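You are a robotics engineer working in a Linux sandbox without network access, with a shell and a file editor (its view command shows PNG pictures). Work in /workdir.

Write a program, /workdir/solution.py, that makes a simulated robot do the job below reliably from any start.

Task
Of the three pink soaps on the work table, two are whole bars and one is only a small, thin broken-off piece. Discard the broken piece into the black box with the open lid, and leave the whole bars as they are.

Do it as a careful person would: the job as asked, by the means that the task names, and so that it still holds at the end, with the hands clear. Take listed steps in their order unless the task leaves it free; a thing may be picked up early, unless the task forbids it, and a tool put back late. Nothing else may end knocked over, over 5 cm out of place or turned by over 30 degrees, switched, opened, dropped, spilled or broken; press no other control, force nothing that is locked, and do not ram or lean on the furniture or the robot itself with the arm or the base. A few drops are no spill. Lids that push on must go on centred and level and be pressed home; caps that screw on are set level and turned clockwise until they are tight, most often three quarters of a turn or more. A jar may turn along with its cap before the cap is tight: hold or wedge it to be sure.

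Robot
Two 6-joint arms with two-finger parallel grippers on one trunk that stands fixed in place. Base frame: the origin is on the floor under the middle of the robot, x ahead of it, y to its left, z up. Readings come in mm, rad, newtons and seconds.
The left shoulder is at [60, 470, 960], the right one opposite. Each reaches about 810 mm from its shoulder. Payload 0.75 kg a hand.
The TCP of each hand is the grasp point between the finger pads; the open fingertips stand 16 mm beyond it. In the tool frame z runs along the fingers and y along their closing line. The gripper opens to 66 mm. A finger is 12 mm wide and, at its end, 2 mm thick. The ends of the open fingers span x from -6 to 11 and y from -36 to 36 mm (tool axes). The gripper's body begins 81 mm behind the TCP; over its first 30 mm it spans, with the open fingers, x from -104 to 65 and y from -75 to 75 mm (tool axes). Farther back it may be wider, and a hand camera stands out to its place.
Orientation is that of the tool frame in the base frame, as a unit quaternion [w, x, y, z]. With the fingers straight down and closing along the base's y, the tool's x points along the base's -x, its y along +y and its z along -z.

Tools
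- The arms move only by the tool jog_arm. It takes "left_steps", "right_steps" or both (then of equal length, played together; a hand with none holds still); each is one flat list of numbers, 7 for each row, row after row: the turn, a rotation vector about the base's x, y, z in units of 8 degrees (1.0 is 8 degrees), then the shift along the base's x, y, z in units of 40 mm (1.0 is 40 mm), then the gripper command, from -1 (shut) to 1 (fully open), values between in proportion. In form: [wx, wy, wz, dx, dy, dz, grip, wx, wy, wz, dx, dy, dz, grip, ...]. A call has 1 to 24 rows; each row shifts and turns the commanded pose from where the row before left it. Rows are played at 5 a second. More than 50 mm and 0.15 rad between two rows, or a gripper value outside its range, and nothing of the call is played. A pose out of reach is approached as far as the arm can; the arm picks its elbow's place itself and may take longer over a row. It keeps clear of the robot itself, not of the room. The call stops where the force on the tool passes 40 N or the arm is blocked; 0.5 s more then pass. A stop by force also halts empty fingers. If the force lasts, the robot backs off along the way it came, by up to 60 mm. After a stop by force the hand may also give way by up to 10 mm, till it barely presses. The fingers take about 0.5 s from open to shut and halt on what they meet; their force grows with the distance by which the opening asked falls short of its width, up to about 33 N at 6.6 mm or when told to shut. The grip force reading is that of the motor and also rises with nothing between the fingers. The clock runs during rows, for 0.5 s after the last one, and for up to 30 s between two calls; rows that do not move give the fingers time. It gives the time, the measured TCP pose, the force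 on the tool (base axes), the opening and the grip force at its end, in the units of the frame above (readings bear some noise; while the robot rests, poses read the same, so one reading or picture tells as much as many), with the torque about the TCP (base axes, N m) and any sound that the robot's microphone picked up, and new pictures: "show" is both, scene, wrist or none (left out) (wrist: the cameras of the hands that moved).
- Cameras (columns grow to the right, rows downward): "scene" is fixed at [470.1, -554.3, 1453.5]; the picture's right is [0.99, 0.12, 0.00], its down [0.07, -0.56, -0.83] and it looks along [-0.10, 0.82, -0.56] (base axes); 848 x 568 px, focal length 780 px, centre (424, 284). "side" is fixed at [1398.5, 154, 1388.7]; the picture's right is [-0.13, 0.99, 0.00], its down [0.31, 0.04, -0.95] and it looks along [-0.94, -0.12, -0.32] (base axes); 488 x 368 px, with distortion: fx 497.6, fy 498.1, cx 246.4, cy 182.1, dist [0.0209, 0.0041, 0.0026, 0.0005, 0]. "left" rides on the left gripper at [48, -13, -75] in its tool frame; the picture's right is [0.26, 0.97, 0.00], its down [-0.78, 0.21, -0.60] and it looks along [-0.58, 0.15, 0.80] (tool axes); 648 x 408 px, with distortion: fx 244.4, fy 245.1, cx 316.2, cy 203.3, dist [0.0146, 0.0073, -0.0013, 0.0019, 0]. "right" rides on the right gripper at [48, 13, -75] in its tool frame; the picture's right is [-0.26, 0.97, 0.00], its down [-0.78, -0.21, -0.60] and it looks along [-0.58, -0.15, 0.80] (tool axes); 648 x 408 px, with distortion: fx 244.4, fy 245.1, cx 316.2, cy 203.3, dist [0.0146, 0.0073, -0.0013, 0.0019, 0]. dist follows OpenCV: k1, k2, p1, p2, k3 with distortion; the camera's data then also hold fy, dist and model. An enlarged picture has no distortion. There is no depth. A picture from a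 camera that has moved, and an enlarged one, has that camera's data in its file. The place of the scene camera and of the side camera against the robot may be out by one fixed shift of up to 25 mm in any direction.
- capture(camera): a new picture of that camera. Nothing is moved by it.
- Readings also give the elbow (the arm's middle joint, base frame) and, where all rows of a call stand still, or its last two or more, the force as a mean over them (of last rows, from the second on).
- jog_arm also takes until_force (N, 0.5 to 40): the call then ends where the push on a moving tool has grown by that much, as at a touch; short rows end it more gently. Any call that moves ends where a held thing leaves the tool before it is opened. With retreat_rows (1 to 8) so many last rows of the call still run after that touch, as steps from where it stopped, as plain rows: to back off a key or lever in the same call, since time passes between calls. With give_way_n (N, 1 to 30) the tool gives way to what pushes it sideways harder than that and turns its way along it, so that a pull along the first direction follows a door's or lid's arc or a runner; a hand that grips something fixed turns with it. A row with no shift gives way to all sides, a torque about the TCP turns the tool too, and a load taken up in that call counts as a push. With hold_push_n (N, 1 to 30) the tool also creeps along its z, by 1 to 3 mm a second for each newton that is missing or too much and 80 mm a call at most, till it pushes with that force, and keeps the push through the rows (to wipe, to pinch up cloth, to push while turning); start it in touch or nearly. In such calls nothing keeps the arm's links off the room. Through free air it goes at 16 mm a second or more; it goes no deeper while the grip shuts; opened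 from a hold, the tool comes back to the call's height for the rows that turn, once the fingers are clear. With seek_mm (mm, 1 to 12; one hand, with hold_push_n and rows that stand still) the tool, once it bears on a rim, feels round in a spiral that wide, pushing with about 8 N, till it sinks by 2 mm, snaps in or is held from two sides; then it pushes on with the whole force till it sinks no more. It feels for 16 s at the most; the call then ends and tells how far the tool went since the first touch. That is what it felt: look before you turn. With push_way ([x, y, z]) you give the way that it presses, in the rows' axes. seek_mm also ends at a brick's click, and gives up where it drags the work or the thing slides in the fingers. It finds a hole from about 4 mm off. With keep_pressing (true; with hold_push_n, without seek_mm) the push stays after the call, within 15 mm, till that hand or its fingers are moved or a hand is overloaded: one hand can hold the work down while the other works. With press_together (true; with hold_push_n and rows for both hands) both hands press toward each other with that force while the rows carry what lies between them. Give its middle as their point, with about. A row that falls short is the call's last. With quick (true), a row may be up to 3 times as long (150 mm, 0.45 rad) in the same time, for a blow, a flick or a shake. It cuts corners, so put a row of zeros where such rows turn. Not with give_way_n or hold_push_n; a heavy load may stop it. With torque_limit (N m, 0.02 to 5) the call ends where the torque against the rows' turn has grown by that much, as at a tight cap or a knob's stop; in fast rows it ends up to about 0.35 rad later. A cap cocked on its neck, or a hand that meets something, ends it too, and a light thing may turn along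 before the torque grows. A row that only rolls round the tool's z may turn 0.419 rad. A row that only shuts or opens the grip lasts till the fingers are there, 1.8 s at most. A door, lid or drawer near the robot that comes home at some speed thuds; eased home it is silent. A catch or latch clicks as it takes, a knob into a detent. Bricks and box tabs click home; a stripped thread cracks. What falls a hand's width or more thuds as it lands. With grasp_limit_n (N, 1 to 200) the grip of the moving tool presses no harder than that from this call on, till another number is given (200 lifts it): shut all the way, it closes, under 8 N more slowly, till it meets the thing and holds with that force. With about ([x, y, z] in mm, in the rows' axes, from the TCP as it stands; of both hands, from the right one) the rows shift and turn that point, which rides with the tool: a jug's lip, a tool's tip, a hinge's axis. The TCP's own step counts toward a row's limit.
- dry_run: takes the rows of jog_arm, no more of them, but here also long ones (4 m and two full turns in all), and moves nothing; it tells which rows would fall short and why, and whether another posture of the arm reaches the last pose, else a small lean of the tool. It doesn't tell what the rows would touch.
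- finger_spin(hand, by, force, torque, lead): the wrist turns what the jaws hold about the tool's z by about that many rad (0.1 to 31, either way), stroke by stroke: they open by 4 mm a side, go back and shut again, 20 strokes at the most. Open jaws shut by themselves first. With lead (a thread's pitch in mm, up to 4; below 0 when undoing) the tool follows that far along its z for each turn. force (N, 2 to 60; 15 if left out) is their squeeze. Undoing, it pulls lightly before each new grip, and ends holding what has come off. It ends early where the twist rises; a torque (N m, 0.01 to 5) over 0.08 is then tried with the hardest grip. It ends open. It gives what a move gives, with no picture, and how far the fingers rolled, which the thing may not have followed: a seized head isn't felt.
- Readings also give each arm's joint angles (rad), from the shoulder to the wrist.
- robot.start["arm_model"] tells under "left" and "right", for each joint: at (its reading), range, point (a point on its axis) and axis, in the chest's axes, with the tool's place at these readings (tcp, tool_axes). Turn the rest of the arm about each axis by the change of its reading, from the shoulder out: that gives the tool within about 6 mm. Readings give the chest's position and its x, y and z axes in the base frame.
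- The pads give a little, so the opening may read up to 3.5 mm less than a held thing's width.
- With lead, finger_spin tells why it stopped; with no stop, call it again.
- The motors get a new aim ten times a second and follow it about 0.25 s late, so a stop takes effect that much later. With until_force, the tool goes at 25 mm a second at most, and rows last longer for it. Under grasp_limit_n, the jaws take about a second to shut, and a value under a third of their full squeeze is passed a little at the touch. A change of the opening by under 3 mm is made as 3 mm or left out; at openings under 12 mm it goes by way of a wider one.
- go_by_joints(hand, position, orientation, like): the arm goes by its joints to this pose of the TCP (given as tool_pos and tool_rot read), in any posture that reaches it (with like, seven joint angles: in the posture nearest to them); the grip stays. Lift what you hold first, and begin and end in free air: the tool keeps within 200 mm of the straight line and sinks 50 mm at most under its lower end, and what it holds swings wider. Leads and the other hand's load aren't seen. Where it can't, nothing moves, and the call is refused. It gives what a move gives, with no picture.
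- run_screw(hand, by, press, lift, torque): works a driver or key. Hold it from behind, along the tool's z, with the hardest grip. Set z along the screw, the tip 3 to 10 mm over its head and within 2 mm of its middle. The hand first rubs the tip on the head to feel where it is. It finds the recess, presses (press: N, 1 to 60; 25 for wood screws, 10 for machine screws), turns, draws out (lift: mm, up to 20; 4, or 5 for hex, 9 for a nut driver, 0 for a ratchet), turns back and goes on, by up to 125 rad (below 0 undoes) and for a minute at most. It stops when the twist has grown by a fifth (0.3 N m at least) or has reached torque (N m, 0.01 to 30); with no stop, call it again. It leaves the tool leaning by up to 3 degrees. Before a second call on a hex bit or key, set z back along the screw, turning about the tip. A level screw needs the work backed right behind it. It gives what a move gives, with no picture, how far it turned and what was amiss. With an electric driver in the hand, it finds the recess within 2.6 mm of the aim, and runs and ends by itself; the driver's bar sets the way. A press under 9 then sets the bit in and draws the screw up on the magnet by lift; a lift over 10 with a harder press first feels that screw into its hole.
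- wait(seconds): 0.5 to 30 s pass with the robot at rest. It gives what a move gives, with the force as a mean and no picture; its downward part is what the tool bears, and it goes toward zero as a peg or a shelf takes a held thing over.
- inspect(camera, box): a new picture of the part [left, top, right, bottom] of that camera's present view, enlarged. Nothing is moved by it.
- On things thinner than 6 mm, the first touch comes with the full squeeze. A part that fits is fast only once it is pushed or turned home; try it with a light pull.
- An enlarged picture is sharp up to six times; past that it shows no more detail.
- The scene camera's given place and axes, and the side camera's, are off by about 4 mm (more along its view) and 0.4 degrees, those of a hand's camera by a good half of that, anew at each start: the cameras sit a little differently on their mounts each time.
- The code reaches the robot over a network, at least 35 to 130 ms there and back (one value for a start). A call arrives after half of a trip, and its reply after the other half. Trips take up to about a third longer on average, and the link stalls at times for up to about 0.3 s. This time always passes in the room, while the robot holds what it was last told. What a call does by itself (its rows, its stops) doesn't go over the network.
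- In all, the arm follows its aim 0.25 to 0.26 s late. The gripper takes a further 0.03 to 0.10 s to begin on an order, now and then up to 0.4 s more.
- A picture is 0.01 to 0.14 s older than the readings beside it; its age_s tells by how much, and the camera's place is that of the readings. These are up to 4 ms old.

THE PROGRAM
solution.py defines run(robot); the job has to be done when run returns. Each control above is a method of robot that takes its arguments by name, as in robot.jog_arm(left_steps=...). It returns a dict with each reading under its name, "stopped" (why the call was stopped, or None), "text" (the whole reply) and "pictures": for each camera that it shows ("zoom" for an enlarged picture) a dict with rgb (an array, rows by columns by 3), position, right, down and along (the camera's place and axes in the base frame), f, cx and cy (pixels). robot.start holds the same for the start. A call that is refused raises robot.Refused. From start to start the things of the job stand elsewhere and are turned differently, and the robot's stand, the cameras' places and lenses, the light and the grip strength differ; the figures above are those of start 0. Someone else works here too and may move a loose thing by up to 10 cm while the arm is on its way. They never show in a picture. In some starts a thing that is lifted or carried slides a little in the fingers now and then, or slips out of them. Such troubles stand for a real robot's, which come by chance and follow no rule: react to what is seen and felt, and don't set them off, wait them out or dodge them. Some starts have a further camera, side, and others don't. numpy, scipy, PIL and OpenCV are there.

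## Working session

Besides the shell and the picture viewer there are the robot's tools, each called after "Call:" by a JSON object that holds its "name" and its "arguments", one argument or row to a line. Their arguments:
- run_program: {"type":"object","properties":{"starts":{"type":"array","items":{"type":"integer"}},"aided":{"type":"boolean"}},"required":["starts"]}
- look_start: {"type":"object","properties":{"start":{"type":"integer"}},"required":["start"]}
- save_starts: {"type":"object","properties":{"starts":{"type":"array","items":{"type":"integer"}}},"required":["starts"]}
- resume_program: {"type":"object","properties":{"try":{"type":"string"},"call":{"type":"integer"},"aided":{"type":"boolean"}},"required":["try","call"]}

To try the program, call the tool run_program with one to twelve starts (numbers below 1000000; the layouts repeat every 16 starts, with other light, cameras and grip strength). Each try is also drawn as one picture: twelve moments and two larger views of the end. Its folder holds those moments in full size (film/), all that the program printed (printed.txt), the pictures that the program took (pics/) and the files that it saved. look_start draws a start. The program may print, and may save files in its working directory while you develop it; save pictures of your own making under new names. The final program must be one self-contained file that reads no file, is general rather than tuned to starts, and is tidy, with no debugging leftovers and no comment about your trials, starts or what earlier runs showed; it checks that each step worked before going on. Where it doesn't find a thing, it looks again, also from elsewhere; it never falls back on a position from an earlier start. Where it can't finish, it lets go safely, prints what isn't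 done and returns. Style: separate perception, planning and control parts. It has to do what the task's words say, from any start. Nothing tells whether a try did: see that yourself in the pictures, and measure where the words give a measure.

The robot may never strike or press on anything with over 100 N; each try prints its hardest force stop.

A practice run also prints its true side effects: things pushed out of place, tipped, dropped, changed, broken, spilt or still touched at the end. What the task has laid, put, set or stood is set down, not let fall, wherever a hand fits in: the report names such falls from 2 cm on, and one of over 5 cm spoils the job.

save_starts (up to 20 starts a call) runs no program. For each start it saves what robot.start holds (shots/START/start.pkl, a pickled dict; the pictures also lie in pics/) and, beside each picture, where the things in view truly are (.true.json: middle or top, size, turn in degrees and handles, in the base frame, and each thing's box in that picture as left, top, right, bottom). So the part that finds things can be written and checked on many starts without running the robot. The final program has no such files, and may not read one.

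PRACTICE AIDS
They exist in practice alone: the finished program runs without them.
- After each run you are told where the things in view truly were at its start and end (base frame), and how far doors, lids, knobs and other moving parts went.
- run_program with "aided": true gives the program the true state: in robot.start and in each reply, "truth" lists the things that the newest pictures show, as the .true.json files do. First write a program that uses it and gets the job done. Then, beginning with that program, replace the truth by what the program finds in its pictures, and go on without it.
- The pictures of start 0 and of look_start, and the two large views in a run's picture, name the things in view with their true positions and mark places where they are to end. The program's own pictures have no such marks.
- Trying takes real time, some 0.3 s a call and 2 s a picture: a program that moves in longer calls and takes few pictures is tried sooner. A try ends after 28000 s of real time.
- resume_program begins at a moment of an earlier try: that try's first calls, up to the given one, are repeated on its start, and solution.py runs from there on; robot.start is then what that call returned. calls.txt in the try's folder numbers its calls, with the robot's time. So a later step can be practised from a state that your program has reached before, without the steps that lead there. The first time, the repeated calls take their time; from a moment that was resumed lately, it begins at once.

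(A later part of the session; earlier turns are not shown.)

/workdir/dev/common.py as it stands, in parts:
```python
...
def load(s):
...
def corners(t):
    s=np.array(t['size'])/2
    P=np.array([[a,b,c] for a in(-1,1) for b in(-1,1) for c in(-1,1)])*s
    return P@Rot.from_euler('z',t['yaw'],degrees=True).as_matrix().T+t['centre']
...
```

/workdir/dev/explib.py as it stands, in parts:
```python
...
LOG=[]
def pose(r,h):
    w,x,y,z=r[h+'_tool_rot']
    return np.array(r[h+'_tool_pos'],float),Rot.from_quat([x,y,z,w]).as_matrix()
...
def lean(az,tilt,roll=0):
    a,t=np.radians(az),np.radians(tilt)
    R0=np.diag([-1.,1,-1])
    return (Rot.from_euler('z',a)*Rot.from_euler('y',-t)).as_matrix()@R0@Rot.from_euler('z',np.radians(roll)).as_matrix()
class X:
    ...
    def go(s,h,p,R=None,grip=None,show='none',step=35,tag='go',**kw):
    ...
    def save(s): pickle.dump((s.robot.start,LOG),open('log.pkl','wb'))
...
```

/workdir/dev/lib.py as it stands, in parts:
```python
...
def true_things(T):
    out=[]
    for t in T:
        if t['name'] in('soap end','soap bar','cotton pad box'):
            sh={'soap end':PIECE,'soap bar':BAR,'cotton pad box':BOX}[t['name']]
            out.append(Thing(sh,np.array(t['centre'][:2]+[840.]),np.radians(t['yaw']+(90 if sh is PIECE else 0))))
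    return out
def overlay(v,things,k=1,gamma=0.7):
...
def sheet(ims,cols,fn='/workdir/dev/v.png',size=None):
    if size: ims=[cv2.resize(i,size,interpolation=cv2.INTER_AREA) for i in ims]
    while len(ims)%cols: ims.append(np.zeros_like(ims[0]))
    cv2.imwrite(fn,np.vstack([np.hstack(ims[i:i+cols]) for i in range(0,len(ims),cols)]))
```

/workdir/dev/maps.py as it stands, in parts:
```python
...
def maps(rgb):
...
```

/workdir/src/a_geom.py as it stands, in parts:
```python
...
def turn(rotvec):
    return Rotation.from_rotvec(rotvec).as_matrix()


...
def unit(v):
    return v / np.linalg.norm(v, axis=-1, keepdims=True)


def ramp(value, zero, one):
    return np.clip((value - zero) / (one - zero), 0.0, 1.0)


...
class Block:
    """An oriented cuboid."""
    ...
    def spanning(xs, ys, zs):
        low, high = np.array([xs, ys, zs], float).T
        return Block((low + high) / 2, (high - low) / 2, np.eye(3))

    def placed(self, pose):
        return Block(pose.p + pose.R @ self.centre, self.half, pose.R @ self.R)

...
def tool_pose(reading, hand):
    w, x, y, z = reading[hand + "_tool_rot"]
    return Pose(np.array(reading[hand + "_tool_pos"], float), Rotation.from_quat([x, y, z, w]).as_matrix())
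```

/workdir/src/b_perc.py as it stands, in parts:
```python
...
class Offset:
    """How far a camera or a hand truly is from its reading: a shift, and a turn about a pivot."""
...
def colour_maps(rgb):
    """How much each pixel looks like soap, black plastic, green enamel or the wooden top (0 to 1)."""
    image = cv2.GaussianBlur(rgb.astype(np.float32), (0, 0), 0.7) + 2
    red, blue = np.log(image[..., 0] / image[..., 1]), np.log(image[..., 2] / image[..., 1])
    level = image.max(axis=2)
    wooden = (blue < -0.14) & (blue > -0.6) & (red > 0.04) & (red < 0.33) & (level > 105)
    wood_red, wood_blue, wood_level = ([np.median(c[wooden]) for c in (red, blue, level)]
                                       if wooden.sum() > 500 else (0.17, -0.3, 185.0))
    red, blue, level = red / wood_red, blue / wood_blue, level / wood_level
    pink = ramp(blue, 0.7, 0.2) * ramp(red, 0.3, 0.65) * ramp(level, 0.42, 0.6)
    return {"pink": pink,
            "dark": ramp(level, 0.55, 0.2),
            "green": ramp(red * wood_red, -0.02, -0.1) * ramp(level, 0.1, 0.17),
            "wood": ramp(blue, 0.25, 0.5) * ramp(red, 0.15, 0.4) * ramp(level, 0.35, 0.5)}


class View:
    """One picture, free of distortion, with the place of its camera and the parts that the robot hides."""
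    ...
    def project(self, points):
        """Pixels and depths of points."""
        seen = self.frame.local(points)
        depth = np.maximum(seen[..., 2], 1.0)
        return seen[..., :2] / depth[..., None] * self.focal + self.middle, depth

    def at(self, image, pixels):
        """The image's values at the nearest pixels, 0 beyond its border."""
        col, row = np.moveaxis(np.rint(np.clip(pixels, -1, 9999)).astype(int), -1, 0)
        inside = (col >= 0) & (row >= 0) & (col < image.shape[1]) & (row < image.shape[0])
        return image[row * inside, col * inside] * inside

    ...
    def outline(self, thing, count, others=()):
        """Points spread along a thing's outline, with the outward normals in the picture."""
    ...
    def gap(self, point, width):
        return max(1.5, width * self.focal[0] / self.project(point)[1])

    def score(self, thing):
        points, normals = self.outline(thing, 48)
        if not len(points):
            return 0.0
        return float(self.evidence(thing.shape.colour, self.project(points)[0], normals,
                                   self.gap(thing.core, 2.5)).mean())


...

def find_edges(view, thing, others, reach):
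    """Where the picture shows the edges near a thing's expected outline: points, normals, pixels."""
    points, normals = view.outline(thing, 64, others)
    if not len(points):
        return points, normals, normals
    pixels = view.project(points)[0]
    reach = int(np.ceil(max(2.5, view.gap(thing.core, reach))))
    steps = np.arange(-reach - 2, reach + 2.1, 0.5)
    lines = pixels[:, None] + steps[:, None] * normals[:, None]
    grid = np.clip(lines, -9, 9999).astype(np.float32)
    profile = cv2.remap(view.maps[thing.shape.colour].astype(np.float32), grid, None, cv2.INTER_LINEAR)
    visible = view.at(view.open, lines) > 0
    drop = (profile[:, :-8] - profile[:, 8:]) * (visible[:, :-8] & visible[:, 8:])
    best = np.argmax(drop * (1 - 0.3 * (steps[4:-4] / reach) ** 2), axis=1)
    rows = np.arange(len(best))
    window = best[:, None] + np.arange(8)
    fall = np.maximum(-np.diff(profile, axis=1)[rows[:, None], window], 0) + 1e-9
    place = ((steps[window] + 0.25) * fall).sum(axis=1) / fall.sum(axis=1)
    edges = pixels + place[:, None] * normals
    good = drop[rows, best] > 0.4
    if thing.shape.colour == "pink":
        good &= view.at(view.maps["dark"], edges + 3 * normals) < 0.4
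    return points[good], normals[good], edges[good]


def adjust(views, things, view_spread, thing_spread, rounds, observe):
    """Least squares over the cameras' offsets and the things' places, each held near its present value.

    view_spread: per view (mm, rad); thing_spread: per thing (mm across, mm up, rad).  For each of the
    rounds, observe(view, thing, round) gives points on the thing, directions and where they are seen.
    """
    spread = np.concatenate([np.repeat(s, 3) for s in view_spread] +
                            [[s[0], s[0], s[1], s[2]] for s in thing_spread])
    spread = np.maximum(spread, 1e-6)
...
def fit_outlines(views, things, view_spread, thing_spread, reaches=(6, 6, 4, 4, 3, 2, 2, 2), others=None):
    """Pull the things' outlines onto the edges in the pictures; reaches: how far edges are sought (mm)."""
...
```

View /workdir/dev/v.png

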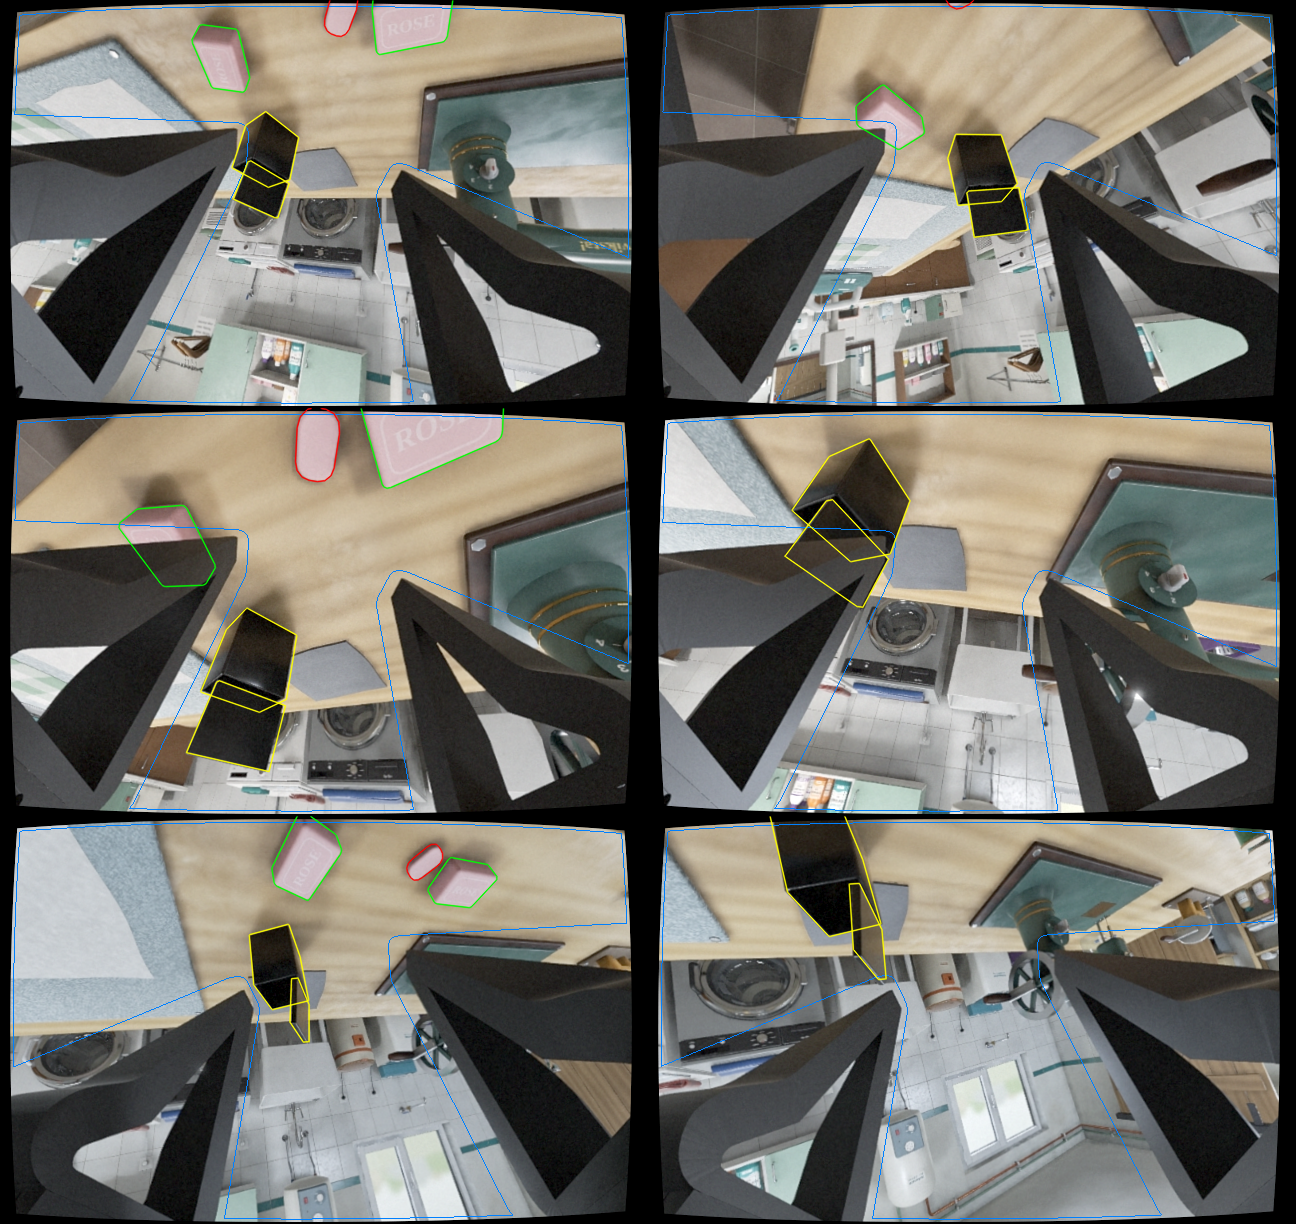

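```bash
cd /workdir; cat > dev/t1.py <<'EOF'
exec(open('/workdir/dev/lib.py').read())
L=pickle.load(open('runs/002_start0/log.pkl','rb'))
d,T=load(0); th=true_things(T)
v=View('scene',d['pictures']['scene'],d)
fit_outlines([v],th,[(30,0.007)],[(0.3,0.1,0.005)]*4,(25,20,15,12,10,8,6,6,4,4,3,2,2,2))
print(v.offset,[v.score(t) for t in th])
ims=[]
for i in (0,1):
    z=View('scene',L[i][1]['pictures']['zoom'],d,v.offset)
    ims.append(overlay(z,th))
st,L=pickle.load(open(f'runs/004_start12/log.pkl','rb'))
D=pickle.load(open('dev/cal.pkl','rb'))
th=true_things(load(12)[1])
for s,i in((12,20),(12,12)):
    t,h,r=L[i]
    z=View(h,r['pictures'][h],r,Offset(*D[(s,i)][2:4]))
    ims.append(overlay(z,th,2)[:568,224:224+848])
sheet(ims,2)
EOF
python dev/t1.py
```

```text
Offset(shift=array([ -7.7,   0.5, -13. ]), rotvec=array([ 0.,  0., -0.])) [0.5508828163146973, 0.8922586441040039, 0.5733509063720703, 0.6779389381408691]
```

View /workdir/dev/v.png

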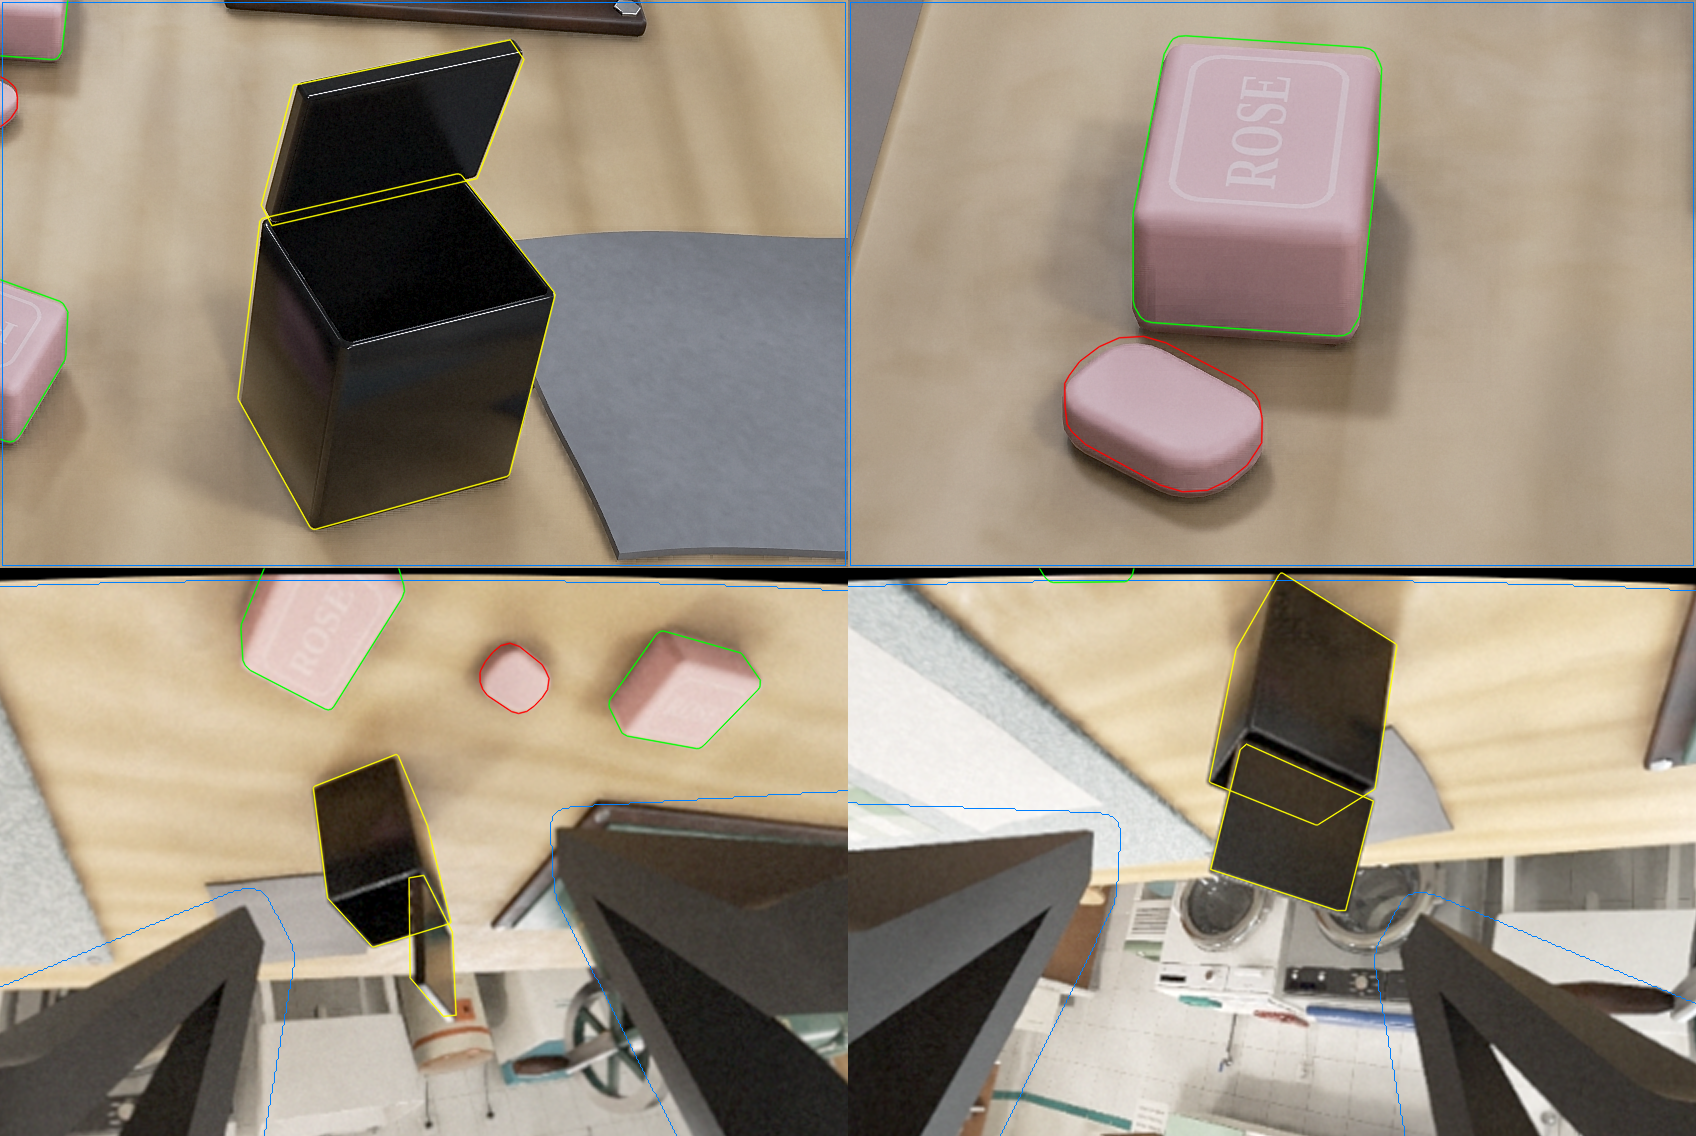

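```bash
cd /workdir; python - <<'EOF'
import re
s=open('src/b_perc.py').read()
s=s.replace('''    red, blue, level = red / wood_red, blue / wood_blue, level / wood_level
''','''    magenta = (red + blue - wood_red - wood_blue) / -wood_blue
    red, blue, level = red / wood_red, blue / wood_blue, level / wood_level
''')
s=s.replace('''    return {"pink": pink,
''','''    return {"pink": pink,
            "pink edge": np.clip(magenta, -0.5, 1.6) * ramp(level, 0.2, 0.35),
            "dark edge": 1.8 * (1 - np.minimum(level, 1.15)),
''')
a=s.index('def find_edges'); b=s.index('def adjust')
s=s[:a]+'''def mirroring(view, box, pixels):
    """Which pixels show a face of the glossy box at so flat an angle that it mirrors the table."""
    frame = view.frame
    rays = unit(np.c_[(pixels - view.middle) / view.focal, np.ones(len(pixels))]) @ frame.R.T
    flat = np.zeros(len(pixels), bool)
    for part in (BOX_BODY, BOX_LID):
        block = part.placed(box.pose)
        origin, way = (frame.p - block.centre) @ block.R, rays @ block.R + 1e-12
        near, far = ((sign * np.sign(way) * block.half - origin) / way for sign in (-1, 1))
        face = near.argmax(axis=1)
        mouth = (face == 2) & (part is BOX_BODY)
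        flat |= (near.max(axis=1) < far.min(axis=1)) & ~mouth & (np.abs(way[np.arange(len(way)), face]) < 0.27)
    return flat


def find_edges(view, thing, others, reach):
    """Where the picture shows the edges near a thing's expected outline: points, normals, pixels."""
    points, normals = view.outline(thing, 64, others)
    if not len(points):
        return points, normals, normals
    colour, pixels = thing.shape.colour, view.project(points)[0]
    reach = int(np.ceil(max(2.5, view.gap(thing.core, reach))))
    steps = np.arange(-reach - 2, reach + 2.1, 0.5)
    lines = pixels[:, None] + steps[:, None] * normals[:, None]
    grid = np.clip(lines, -9, 9999).astype(np.float32)
    profile = cv2.remap(view.maps[colour + " edge"].astype(np.float32), grid, None, cv2.INTER_LINEAR)
    visible = view.at(view.open, lines) > 0
    drop = (profile[:, :-8] - profile[:, 8:]) * (visible[:, :-8] & visible[:, 8:]) * ramp(profile[:, :-8], 0.45, 0.9)
    best = np.argmax(drop * (1 - 0.3 * (steps[4:-4] / reach) ** 2), axis=1)
    rows = np.arange(len(best))
    window = best[:, None] + np.arange(8)
    fall = np.maximum(-np.diff(profile, axis=1)[rows[:, None], window], 0) ** 2 + 1e-12
    place = ((steps[window] + 0.25) * fall).sum(axis=1) / fall.sum(axis=1)
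    edges = pixels + place[:, None] * normals
    good = (drop[rows, best] > 0.35) & (view.at(view.open, edges + 4 * normals) > 0)
    if colour == "pink":
        good &= view.at(view.maps["dark"], edges + 3 * normals) < 0.7
    else:
        good &= ~mirroring(view, thing, pixels - 1.5 * normals)
    return points[good], normals[good], edges[good]


'''+s[b:]
open('src/b_perc.py','w').write(s)
EOF
python dev/t1.py
cat > dev/cal2.py <<'EOF'
exec(open('/workdir/dev/lib.py').read())
from scipy.optimize import least_squares
def axes(model,q):
    R=np.eye(3);t=np.zeros(3);A=[];P=[]
    for j in range(7):
        a=np.array(model['axis'][j]);p=np.array(model['point'][j])+[0,0,960]
        if j==2: continue
        A.append(R@a);P.append(R@p+t)
        Rj=turn(a*(q[j]-model['at'][j])); t=t+R@(p-Rj@p); R=R@Rj
    return np.array(A),np.array(P),R@(np.array(model['tcp'])+[0,0,960])+t
D=pickle.load(open('dev/cal.pkl','rb'))
for s in (0,5,12):
    st,L=pickle.load(open(f'runs/004_start{s}/log.pkl','rb'))
    for hh in HANDS:
        rows=[]
        ks=[k for k in D if k[0]==s and D[k][0]==hh]
        sh=np.median([D[k][2] for k in ks],0);rv=np.median([D[k][3] for k in ks],0)
        for k in ks:
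            t,h,r=L[k[1]]
            th=true_things(load(s)[1])
            v=View(h,r['pictures'][h],r,Offset(sh,rv))
            fit_outlines([v],th,[(15,0.05)],[(0.3,0.1,0.005)]*4,(20,15,12,10,8,6,6,4,4,3,2,2,2))
            n=[len(find_edges(v,x,th,2)[0]) for x in th]
            A,P,tcp=axes(st['arm_model'][h],r[h+'_joint angles'])
            rows.append((k[1],v.offset,n,A,P,tcp,tool_pose(r,h)))
        good=[x for x in rows if sum(m>15 for m in x[2])>=3]
        def pred(x,p):
            _,o,n,A,P,tcp,tp=x
            return (np.cross(A,tcp-P)*p[:6,None]).sum(0)+p[6:9]+tp.R@p[9:12],(A*p[:6,None]).sum(0)
        def res(p):
            return np.r_[np.concatenate([np.r_[(pred(x,p)[0]-x[1].shift)/2,(pred(x,p)[1]-x[1].rotvec)/0.006] for x in good]),p[:6]/0.1,p[6:9]/10,p[9:]/2.3]
        p=least_squares(res,np.zeros(12),loss='soft_l1').x
        print(s,hh,'joint deg',np.degrees(p[:6]),'t',p[6:9],'tool',p[9:],'fk',np.abs([x[5]-x[6].p for x in rows]).max())
        for x in rows:
            a,b=pred(x,p)
            if s!=0: print('  ',x[0],x[2],x[1].shift,np.degrees(x[1].rotvec),'res',x[1].shift-a,np.degrees(x[1].rotvec-b))
EOF
python dev/cal2.py
```

```text
Offset(shift=array([ -6.3,   0.8, -15.4]), rotvec=array([ 0.,  0., -0.])) [0.5131115913391113, 0.8699657917022705, 0.5454499125480652, 0.6419398188591003]
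0 left joint deg [-1.9  0.8 -1.7  2.  -0.8 -2.6] t [-12.1  -2.5  -4.4] tool [0.8 0.4 0.6] fk 0.9026546967381819
0 right joint deg [-1.7 -0.6 -0.6  2.3 -1.7  1.5] t [-15.   -1.4  -9.1] tool [ 0.4 -1.7  1.4] fk 0.7298698517678304
5 left joint deg [-1.3 -1.  -0.1  3.8 -0.3  2.3] t [-6.   1.7 -4.4] tool [1.1 1.3 0.3] fk 0.8525801526618579
   2 [48, 99, 56, 64] [-10.5   4.5  -1. ] [-4.   3.1  2.5] res [-1.1  0.1 -1.1] [-0.  -0.2 -0.3]
   3 [25, 71, 38, 64] [-7.4  5.7  1. ] [-4.2  3.6  3. ] res [0.5 1.1 0. ] [-0.1  0.3 -0.1]
   4 [23, 73, 0, 51] [-7.7  0.7  6.7] [-3.2  3.5  3.5] res [-0.9 -3.7  4.9] [0.8 0.2 0.4]
   5 [48, 39, 64, 13] [-8.6  3.2 -0.2] [-3.8  3.7  3.2] res [ 0.3 -0.8 -0.9] [0.2 0.5 0.1]
   6 [23, 73, 38, 64] [-7.   5.4  1.1] [-4.2  3.6  3. ] res [ 0.9  0.8 -0.1] [-0.2  0.3 -0.2]
   7 [48, 103, 35, 39] [-9.3  2.6  5.4] [-3.4  2.   2.4] res [-1.5 -0.6  0.6] [ 0.2 -0.2  0.1]
   8 [64, 77, 42, 15] [-6.2  0.3  4. ] [-3.3  2.   3.8] res [ 0.4 -1.6 -0.8] [ 0.4 -0.2  0.2]
   9 [35, 104, 29, 49] [-8.6  2.2  7.2] [-3.2  2.3  2.4] res [-0.7 -1.3  2.4] [0.5 0.1 0.2]
   10 [28, 94, 22, 54] [-5.4  3.5 19.3] [-5.7  0.8  1.8] res [ 1.5 -0.4 14.2] [-2.3 -1.2  0.1]
   11 [64, 104, 43, 28] [-10.9   5.5  -4.9] [-2.6  2.7  2.5] res [-3.3  2.4 -9.7] [1.  0.5 0.1]
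   12 [0, 97, 0, 0] [-10.2   8.9   6.9] [-4.7  3.7  3.3] res [-5.2  2.4  4.3] [-0.2  0.1  0.4]
   13 [0, 56, 0, 0] [-11.7  10.8   5.7] [-5.4  3.1  3.2] res [-6.5  4.7  1.7] [-0.9 -0.3  0.6]
   14 [0, 68, 0, 0] [-10.2   3.6  19.3] [-6.2  1.4  2. ] res [-3.5 -0.5 16.7] [-2.2 -0.7  0.6]
   15 [0, 42, 0, 64] [-10.7   1.1   6.4] [-3.9  1.9  4.2] res [-4.6 -1.6 -0.8] [-0.1 -0.9  1.2]
   16 [64, 15, 23, 64] [-2.7  5.2  4.6] [-5.3  1.3  1.4] res [ 3.1  1.4 -0.6] [-2.2 -0.4 -0.1]
   17 [64, 107, 64, 25] [-6.9  6.   3.5] [-4.2  1.3  1.2] res [ 0.2  1.8 -1.2] [-1.  -0.4 -0.4]
5 right joint deg [ 1.6  0.3  0.1 -7.7  1.6 -3.1] t [-2.8 11.2  2.5] tool [2.8 0.8 0.3] fk 0.9374137741826871
   19 [64, 62, 60, 36] [4.1 0.3 2. ] [-7.5 -5.9  3.3] res [-0.3  0.4  0.2] [-0.3  0.2  0. ]
   20 [38, 79, 58, 26] [3.  1.3 1.3] [-7.6 -5.8  4.2] res [ 0.8 -0.3  0.1] [-0.2  0.2 -0. ]
   21 [19, 57, 0, 38] [ 3.4 -1.   0.2] [-7.5 -5.7  4.3] res [ 0.2 -0.6 -0.5] [-0.1  0.2  0.1]
   22 [0, 62, 0, 30] [ 6.9 -0.5  3.7] [-6.8 -5.1  4.4] res [ 4.2 -3.8  1.4] [0.6 0.9 0.3]
   23 [39, 76, 58, 27] [2.9 0.8 0.5] [-7.5 -5.8  4.3] res [ 0.8 -0.6 -0.3] [-0.1  0.2  0. ]
   24 [64, 69, 0, 54] [-0.4 -3.  -1.7] [-7.2 -4.8  3.5] res [-0.7  0.3  0.4] [ 0.1 -0.5 -0.1]
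   25 [0, 81, 0, 62] [ 1.9 -1.1 -4.4] [-7.7 -4.8  5.2] res [ 2.8  1.7 -2.3] [-0.4 -0.5 -0.4]
   26 [64, 71, 0, 53] [-1.1 -2.9 -1.8] [-7.2 -4.9  3.3] res [-1.4  0.3  0.1] [ 0.1 -0.6 -0.2]
   27 [64, 79, 3, 42] [-1.2 -1.3 -1. ] [-7.3 -5.1  3.1] res [-1.8  1.2  0.8] [-0.2 -0.6 -0.1]
   28 [54, 70, 0, 55] [-0.4 -2.9 -1.9] [-7.  -4.8  3.6] res [-0.7  0.3 -0.4] [ 0.2 -0.6 -0.1]
   29 [0, 67, 31, 0] [-7.5  3.4 -5.8] [-8.  -6.8  3.7] res [-5.  -2.  -2.3] [ 0.2 -0.7 -0.3]
   30 [0, 60, 17, 0] [-7.6  3.2 -4.4] [-7.9 -6.7  3.5] res [-5.  -1.3 -0.4] [ 0.2 -0.8 -0.3]
   31 [0, 57, 0, 0] [-0.5 -1.4  8.6] [-7.4 -4.6  3.7] res [-0.5 -2.4  5.5] [0.2 0.1 1.1]
   32 [51, 35, 36, 31] [-0.4 -2.6 -7.4] [-7.7 -4.8  4.5] res [0.9 0.4 2.2] [-0.3  0.2  0. ]
   33 [64, 4, 64, 64] [ 5.1 -6.  -6.6] [-6.  -3.6  3.4] res [ 2.7 -1.1 -5.1] [0.8 0.4 0.3]
   34 [15, 17, 10, 64] [ 0.9 -4.2 -4.5] [-5.9 -4.7  3.3] res [ 0.7 -3.2 -4.2] [ 0.8 -0.8  0.2]
12 left joint deg [-1.1  0.5 -1.5  0.6  1.7 -2.1] t [-2.6  0.3 -5.8] tool [-0.7 -0.2  1.5] fk 0.6314999626054032
   2 [64, 51, 39, 64] [ 3.5  4.5 -4.1] [ 1.4  0.6 -0.4] res [-0.   0.  -0.5] [0.3 0.1 0. ]
   3 [64, 70, 27, 64] [ 4.   4.9 -3.8] [ 1.4  0.5 -0.4] res [-0.6 -0.1  0.2] [ 0.3  0.1 -0. ]
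   4 [64, 32, 0, 41] [ 5.8  4.2 -3.7] [ 1.1  0.7 -0.4] res [ 1.6 -0.5  0.5] [ 0.   0.4 -0. ]
   5 [64, 52, 64, 4] [ 6.3  8.3 -5.6] [ 0.8  1.  -0.9] res [ 1.6  2.7 -1.6] [-0.3  0.5 -0.5]
   6 [64, 69, 27, 64] [ 3.8  4.4 -4.2] [ 1.4  0.4 -0.4] res [-0.8 -0.6 -0.2] [ 0.3  0.  -0. ]
   7 [64, 69, 30, 33] [ 1.8  7.4 -4.4] [ 0.1  0.4 -1.1] res [-0.1  0.3  0.2] [-0.2 -0.3  0. ]
   8 [56, 41, 35, 0] [ 3.4  4.6 -3.9] [ 0.7  0.9 -0.8] res [ 0.1 -1.5  0.4] [0.4 0.2 0.1]
   9 [64, 69, 25, 38] [ 1.2  7.4 -4.5] [ 0.3  0.3 -1.1] res [-0.7  0.2  0.2] [-0.2 -0.3  0. ]
   10 [64, 58, 26, 31] [ 1.   8.5 -8.9] [ 0.9  1.2 -1.1] res [-0.6  0.3 -3.5] [0.5 0.5 0.1]
   11 [64, 69, 26, 32] [3.  6.3 1. ] [-0.6 -0.4 -1.1] res [ 1.  -0.9  5.6] [-1.  -1.1 -0. ]
   12 [0, 38, 0, 0] [ 1.9  7.1 -3.3] [ 1.1  0.  -0.5] res [-3.9  1.9  0.8] [-0.1  0.  -0.4]
   13 [0, 38, 0, 0] [ 1.7  8.4 -5.3] [ 0.9 -0.4 -1.1] res [-3.9  2.2 -0.7] [-0.3 -0.5 -0.8]
   14 [0, 44, 0, 0] [-3.6  9.  -9.1] [ 1.3  0.3 -0.8] res [-6.3 -0.1 -3.1] [ 0.5 -0.5 -0.1]
   15 [53, 39, 0, 63] [ 0.6  3.2 -3. ] [ 0.7 -0.  -0.8] res [-2.2 -2.2  0.7] [ 0.4 -0.1  0.4]
   16 [64, 13, 35, 64] [  1.3  11.4 -11.5] [-1.1  0.7 -1.3] res [ 1.1  3.3 -6.4] [-1.3 -0.2 -0. ]
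   17 [59, 39, 64, 39] [ 0.7  9.  -3.6] [ 0.1  0.8 -1.2] res [-0.3  0.4  1.6] [-0.1 -0.2 -0. ]
12 right joint deg [-0.9 -2.   1.6  2.4 -3.  -0.9] t [-11.8   3.2   1.3] tool [1.4 0.7 3.8] fk 0.8965762446837289
   19 [64, 62, 64, 51] [-11.1   5.7   6.2] [3.5 0.1 0.9] res [2.  1.3 0.5] [-0.3  0.5  0.2]
   20 [64, 58, 64, 37] [-11.2   4.9   6.1] [ 3.6 -0.1  0.8] res [ 0.9  0.5 -1.4] [-0.2  0.2  0.2]
   21 [64, 55, 18, 27] [-11.6   4.5   6.7] [3.3 0.  0.6] res [ 0.1  1.  -0.9] [-0.5  0.4  0.1]
   22 [37, 43, 0, 64] [-9.9  5.4  6.4] [3.9 0.  0.9] res [ 2.  -0.1 -1.2] [0.1 0.3 0.3]
   23 [64, 58, 64, 37] [-11.7   5.3   6.5] [ 3.5 -0.1  0.7] res [ 0.3  0.9 -1.1] [-0.3  0.2  0.2]
   24 [64, 68, 32, 42] [-10.1   5.3  11.7] [ 4.8 -2.1  0.9] res [-0.1 -0.4  1.7] [ 0.9 -1.1 -0. ]
   25 [0, 101, 0, 64] [-7.7  5.1  3.8] [ 4.5 -0.7  0.8] res [ 2.2 -1.  -5.1] [0.4 0.2 0.8]
   26 [64, 71, 40, 36] [-10.1   5.4  16. ] [ 5.  -2.4  0.8] res [-0.3 -0.3  5.8] [ 1.2 -1.3 -0.2]
   27 [64, 67, 37, 36] [-10.7   5.   19.4] [ 5.5 -2.7  0.9] res [-1.5 -0.9  8.8] [ 1.7 -1.6 -0.3]
   28 [32, 66, 0, 64] [-17.1  -1.6 -16.4] [2.2 0.5 0.8] res [ -7.2  -7.3 -26.3] [-1.7  1.5 -0.1]
   29 [0, 55, 18, 0] [-10.8   1.5   8.5] [ 3.1 -0.1  0.5] res [ 0.2 -1.2 -2.5] [-0.7  0.7  0.4]
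   30 [0, 34, 0, 0] [-14.3  -0.2   8.6] [ 3.6 -1.2  1. ] res [-3.9 -3.2 -4.6] [-0.1 -0.3  0.6]
   31 [0, 41, 0, 0] [-5.8 12.3 32.3] [ 5.9 -2.7  0.8] res [ 1.8  6.  20.9] [ 2.5 -1.8 -0.9]
   32 [64, 55, 57, 11] [-11.    5.3  12.7] [ 2.7 -1.1 -0.5] res [-0.8  0.6  0.4] [-1.3  0.1 -0.2]
   33 [64, 53, 64, 43] [-7.1  7.4 29.8] [ 6.5 -4.4  0.8] res [ 2.1  2.2 19.6] [ 2.5 -3.4 -0.2]
   34 [64, 46, 17, 64] [-12.3   1.6  -1. ] [ 4.1 -1.1  1.2] res [ -2.9  -4.  -10.4] [ 0.2 -0.2  0.1]
```

```bash
cd /workdir; cat dev/explib.py - > solution.py <<'EOF'
def run(robot):
    x=X(robot)
    x.go('left',[200,330,1170],lean(-30,10))
    h='right'
    R=lean(40,15)
    def eased(p,n):
        p0,R0=pose(x.r,h); d=np.array(p)-p0; w=Rot.from_matrix(R@R0.T).as_rotvec()
        f=np.diff((1-np.cos(np.linspace(0,np.pi,n+1)))/2)
        rows=[list(np.degrees(w)/8*k)+list(d/40*k)+[1] for k in f]
        x.r=robot.jog_arm(right_steps=[float(v) for r in rows for v in r],show='wrist')
        LOG.append(('eased',h,x.r))
    def watch(p):
        for k in range(2):
            robot.wait(seconds=0.5)
            x.r=robot.capture(camera=h) | {k:v for k,v in robot.wait(seconds=0.5).items() if k!='pictures'}
            LOG.append(('cap',h,x.r))
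    x.go(h,[400,-100,1060],R)
    for p in ([400,-100,1000],[400,-100,1070],[420,-80,1050],[390,-110,1050]):
        x.go(h,p,R,show='wrist',tag='abrupt'); watch(p)
    for p in ([400,-100,1000],[400,-100,1070],[420,-80,1050],[390,-110,1050],[390,-110,1040],[390,-110,1030],[390,-110,1040]):
        eased(p,8); watch(p)
    print(list(robot.capture(camera=h)))
    x.save()
EOF
cat > dev/t2.py <<'EOF'
exec(open('/workdir/dev/lib.py').read())
st,L=pickle.load(open(sorted(glob.glob('runs/*_start12'))[-1]+'/log.pkl','rb'))
for t,h,r in L:
    if t=='go': continue
    th=true_things(load(12)[1])
    v=View(h,r['pictures'][h],r,Offset(np.array([-11,5,7.]),np.radians([3.6,0,0.8])))
    fit_outlines([v],th,[(15,0.05)],[(0.3,0.1,0.005)]*4,(25,20,15,12,10,8,6,6,4,4,3,2,2,2))
    print(t,r['time_s'],r['pictures'][h]['age_s'],r[h+'_tool_pos'],[len(find_edges(v,x,th,2)[0]) for x in th],v.offset.shift,np.degrees(v.offset.rotvec))
EOF
```

```text
(no output)
```

Call:
{"name": "run_program", "arguments": {
  "starts": [12]
}}

```text
start 12: the program ran to its end; ended at 77 s after 80 calls; force stops 0; side effects: none; picture: runs/005_start12/film.png
truly, at the start (base frame, mm): soap end middle [470.0, 61.0, 847.0], turned -19.0 degrees; cotton pad box middle [599.0, 0.0, 891.0], turned 35.0 degrees; soap bar middle [450.0, 180.0, 858.0], turned 90.0 degrees; soap bar middle [450.0, -70.0, 858.0], turned 160.0 degrees; cotton pad box lid middle [586.0, 19.0, 984.0], turned to 80.0 degrees (shut 0.0, open 80.0); sewing machine stitch length dial middle [620.0, 285.0, 950.0], turned to 0.0 degrees (shut 0.0, open 120.0); sewing machine crank middle [680.0, 217.0, 1040.0], turned to -0.0 degrees (shut 0.0, open 360.0)
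truly, at the end (base frame, mm): soap end middle [470.0, 61.0, 847.0], turned -19.0 degrees; cotton pad box middle [599.0, 0.0, 891.0], turned 35.0 degrees; soap bar middle [450.0, -70.0, 858.0], turned 160.0 degrees; cotton pad box lid middle [586.0, 19.0, 984.0], turned to 80.0 degrees (shut 0.0, open 80.0); soap bar middle [450.0, 180.0, 858.0], turned 90.0 degrees; linen napkin middle [569.0, -429.0, 852.0], its own corners [[709.0, -558.0, 853.0], [699.0, -298.0, 853.0], [436.0, -304.0, 853.0], [446.0, -564.0, 853.0]], 100% lying open; sewing machine crank middle [680.0, 217.0, 1040.0], turned to -0.0 degrees (shut 0.0, open 360.0); floor cloth middle [777.0, -38.0, 843.0], its own corners [[874.0, -111.0, 843.0], [850.0, 55.0, 843.0], [684.0, 33.0, 843.0], [708.0, -133.0, 843.0]], 100% lying open
truly, parts that move: cotton pad box lid turns from 0 (shut) to 80 (open) degrees: 80 at the start, 80 to 80 on the way, 80 at the end; sewing machine stitch length dial turns from 0 (shut) to 120 (open) degrees: 0 at the start, 0 to 0 on the way, 0 at the end; sewing machine crank turns from 0 (shut) to 360 (open) degrees: -0 at the start, -0 to -0 on the way, -0 at the end
go 2.2 left [ 201.7  328.4 1174.9] err [ 1.7 -1.6  4.9] [-0.8  0.2  0. ] [3.8, -7.6, 7.1] 65.9 None
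go 4.2 right [ 398.6 -101.8 1066.5] err [-1.4 -1.8  6.5] [0.7 0.1 0.2] [1.8, 3.2, 8.1] 65.9 None
abrupt 5.5 right [ 401.7 -101.5  999.9] err [ 1.7 -1.5 -0.1] [0.1 0.2 0.3] [3.1, 2.0, 8.2] 65.9 None
abrupt 11.6 right [ 398.2 -100.  1062.3] err [-1.8  0.  -7.7] [-0.6  0.8 -0.2] [-11.8, -14.2, -10.9] 65.9 None
abrupt 17.4 right [ 415.8  -81.2 1052. ] err [-4.2 -1.2  2. ] [ 0.2  0.  -0.1] [-15.9, -17.2, -7.9] 65.9 None
abrupt 23.4 right [ 394.8 -106.1 1035.7] err [  4.8   3.9 -14.3] [-1.1  1.   0.1] [16.5, 18.1, 7.1] 65.9 None
['stopped', 'text', 'taken', 'pictures']
```

```bash
cd /workdir; python dev/t2.py
```

```text
abrupt 5.5 0.018 [401.7, -101.5, 999.9] [38, 75, 0, 64] [-8.1  5.   5.1] [ 4.1 -0.3  0.5]
cap 7.8 0.035 [401.5, -101.5, 998.8] [38, 74, 0, 64] [-8.1  5.3  5.3] [ 4.1 -0.3  0.4]
cap 10.2 0.038 [401.4, -101.6, 997.9] [38, 74, 0, 64] [-8.3  5.3  5.1] [ 4.1 -0.3  0.4]
abrupt 11.6 0.022 [398.2, -100.0, 1062.3] [58, 67, 0, 64] [-9.8  4.5  4.4] [ 4.2 -0.5  0.6]
cap 14.0 0.029 [398.4, -99.8, 1062.7] [58, 66, 0, 64] [-9.9  4.7  4.4] [ 4.1 -0.5  0.5]
cap 16.4 0.033 [398.5, -99.6, 1063.0] [59, 66, 0, 64] [-9.7  5.2  4. ] [ 4.  -0.5  0.5]
abrupt 17.4 0.017 [415.8, -81.2, 1052.0] [63, 52, 12, 61] [-10.3   4.7   3.7] [ 4.1 -0.8  0.5]
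cap 19.8 0.024 [416.3, -80.9, 1052.5] [64, 54, 15, 59] [-10.3   4.6   3.9] [ 4.1 -0.8  0.6]
cap 22.1 0.028 [416.7, -80.5, 1052.9] [64, 51, 16, 59] [-10.1   4.8   4.1] [ 4.  -0.7  0.6]
abrupt 23.4 0.045 [394.8, -106.1, 1035.7] [45, 71, 0, 64] [-8.8  4.7  4.8] [ 4.2 -0.4  0.6]
cap 25.7 0.019 [394.6, -106.5, 1035.7] [44, 71, 0, 64] [-8.7  4.7  4.8] [ 4.2 -0.4  0.6]
cap 28.1 0.046 [394.5, -106.7, 1035.9] [44, 71, 0, 64] [-8.7  4.6  4.8] [ 4.2 -0.3  0.6]
eased 30.3 0.04 [400.0, -101.5, 1012.1] [40, 73, 0, 64] [-8.   4.8  5.5] [ 4.2 -0.3  0.6]
cap 32.7 0.014 [399.8, -101.7, 1011.3] [40, 72, 0, 64] [-8.2  4.6  5.5] [ 4.2 -0.3  0.5]
cap 35.1 0.018 [399.7, -101.8, 1011.0] [40, 73, 0, 64] [-8.2  4.7  5.3] [ 4.2 -0.3  0.5]
eased 37.3 0.045 [399.5, -102.1, 1072.9] [61, 76, 7, 64] [-9.9  3.8  3.2] [ 4.3 -0.7  0.8]
cap 39.6 0.019 [399.7, -101.6, 1073.6] [63, 68, 9, 64] [-9.9  4.1  3.1] [ 4.2 -0.7  0.8]
cap 42.0 0.023 [399.9, -101.4, 1073.9] [63, 73, 9, 64] [-9.7  4.3  3.6] [ 4.1 -0.6  0.7]
eased 44.3 0.017 [418.2, -80.0, 1049.5] [60, 54, 12, 59] [-10.1   4.7   4.4] [ 4.  -0.7  0.5]
cap 46.6 0.024 [418.6, -79.8, 1049.6] [63, 53, 14, 59] [-10.4   4.6   4.1] [ 4.1 -0.8  0.5]
cap 49.0 0.018 [418.7, -79.3, 1050.0] [64, 47, 15, 59] [-10.6   4.9   3.9] [ 4.  -0.8  0.6]
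eased 51.2 0.045 [393.9, -107.2, 1035.1] [44, 71, 0, 64] [-8.2  4.6  5. ] [ 4.2 -0.3  0.7]
cap 53.6 0.019 [393.5, -107.6, 1035.5] [44, 71, 0, 64] [-8.5  4.6  4.8] [ 4.2 -0.3  0.6]
cap 56.0 0.033 [393.3, -108.0, 1035.8] [42, 71, 0, 64] [-8.6  4.4  4.8] [ 4.2 -0.3  0.6]
eased 58.2 0.037 [390.4, -109.6, 1040.8] [47, 70, 0, 64] [-8.2  4.6  5.1] [ 4.1 -0.3  0.6]
cap 60.6 0.034 [389.9, -109.6, 1040.8] [49, 70, 0, 64] [-8.4  5.   5.1] [ 4.1 -0.3  0.6]
cap 62.9 0.028 [389.8, -109.9, 1041.0] [47, 71, 0, 64] [-8.4  4.6  5.3] [ 4.2 -0.3  0.6]
eased 65.2 0.032 [389.6, -109.7, 1031.2] [46, 70, 0, 64] [-8.3  4.9  5.3] [ 4.1 -0.2  0.6]
cap 67.5 0.039 [389.2, -109.9, 1031.1] [46, 70, 0, 64] [-8.2  4.8  5.3] [ 4.1 -0.2  0.6]
cap 69.9 0.023 [388.9, -110.0, 1031.1] [47, 70, 0, 64] [-8.3  4.7  5.1] [ 4.1 -0.2  0.6]
eased 72.1 0.04 [389.1, -111.0, 1037.0] [45, 71, 0, 64] [-8.4  4.3  4.7] [ 4.2 -0.4  0.6]
cap 74.5 0.024 [389.3, -111.0, 1038.3] [45, 70, 0, 64] [-8.2  4.3  4.8] [ 4.2 -0.3  0.6]
cap 76.8 0.041 [388.9, -111.1, 1040.4] [47, 71, 0, 64] [-8.2  4.4  5.1] [ 4.2 -0.3  0.6]
```

```bash
cd /workdir; cat > dev/t3.py <<'EOF'
exec(open('/workdir/dev/lib.py').read())
from common import E
B=[Block.spanning((-105,105),(-55,445),(0,12)),Block.spanning((-90,90),(-40,430),(12,22)),
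   Block.spanning((-42,42),(13,97),(20,250)),Block.spanning((-68,68),(-12,12),(132,268)),Block.spanning((42,68),(-95,-12),(187,213)),Block.spanning((-35,35),(60,400),(160,270))]
ims=[]
for s,c,box in [(0,'scene',(480,20,780,350)),(12,'scene',(480,250,848,568)),(4,'scene',(548,0,848,360)),(7,'scene',(380,30,680,330)),(0,'left',(250,150,550,408)),(11,'side',(180,130,488,368))]:
    d,T=load(s); th=true_things(T)
    v=View(c,d['pictures'][c],d)
    fit_outlines([v],th,[(20,0.007 if c!='left' else 0.05)],[(0.3,0.1,0.005)]*4,(35,30,25,20,15,12,10,8,6,6,4,4,3,2,2,2))
    o=np.array([t for t in T if 'crank' in t['name']][0]['pivot'][:2]+[840])
    k=1.8
    im=overlay(v,th,k)
    for b in B:
        u=v.project(b.corners()+o)[0]*k
        for i,j in E: cv2.line(im,tuple(u[i].astype(int)),tuple(u[j].astype(int)),(255,0,255),1,cv2.LINE_AA)
    pad=np.zeros((600,560,3),np.uint8); cr=im[int(box[1]*k):int(box[3]*k),int(box[0]*k):int(box[2]*k)][:600,:560]; pad[:cr.shape[0],:cr.shape[1]]=cr
    ims.append(pad)
    def back(px,z):
        r=v.frame.R@np.r_[(np.array(px)-v.middle)/v.focal,1]; return v.frame.p+r*(z-v.frame.p[2])/r[2]-o
    if s==0 and c=='scene': print([back(p,852) for p in [(536,318),(713,329),(536,168)]],[back(p,860) for p in [(548,302),(700,311),(545,170)]])
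sheet(ims,3)
EOF
python dev/t3.py
```

```text
[array([-109.1,  -33.6,   12. ]), array([107.5, -32.1,  12. ]), array([-108.1,  400.6,   12. ])] [array([-94.4,  -8.3,  20. ]), array([94.8, -6.7, 20. ]), array([-93.7, 377.7,  20. ])]
```

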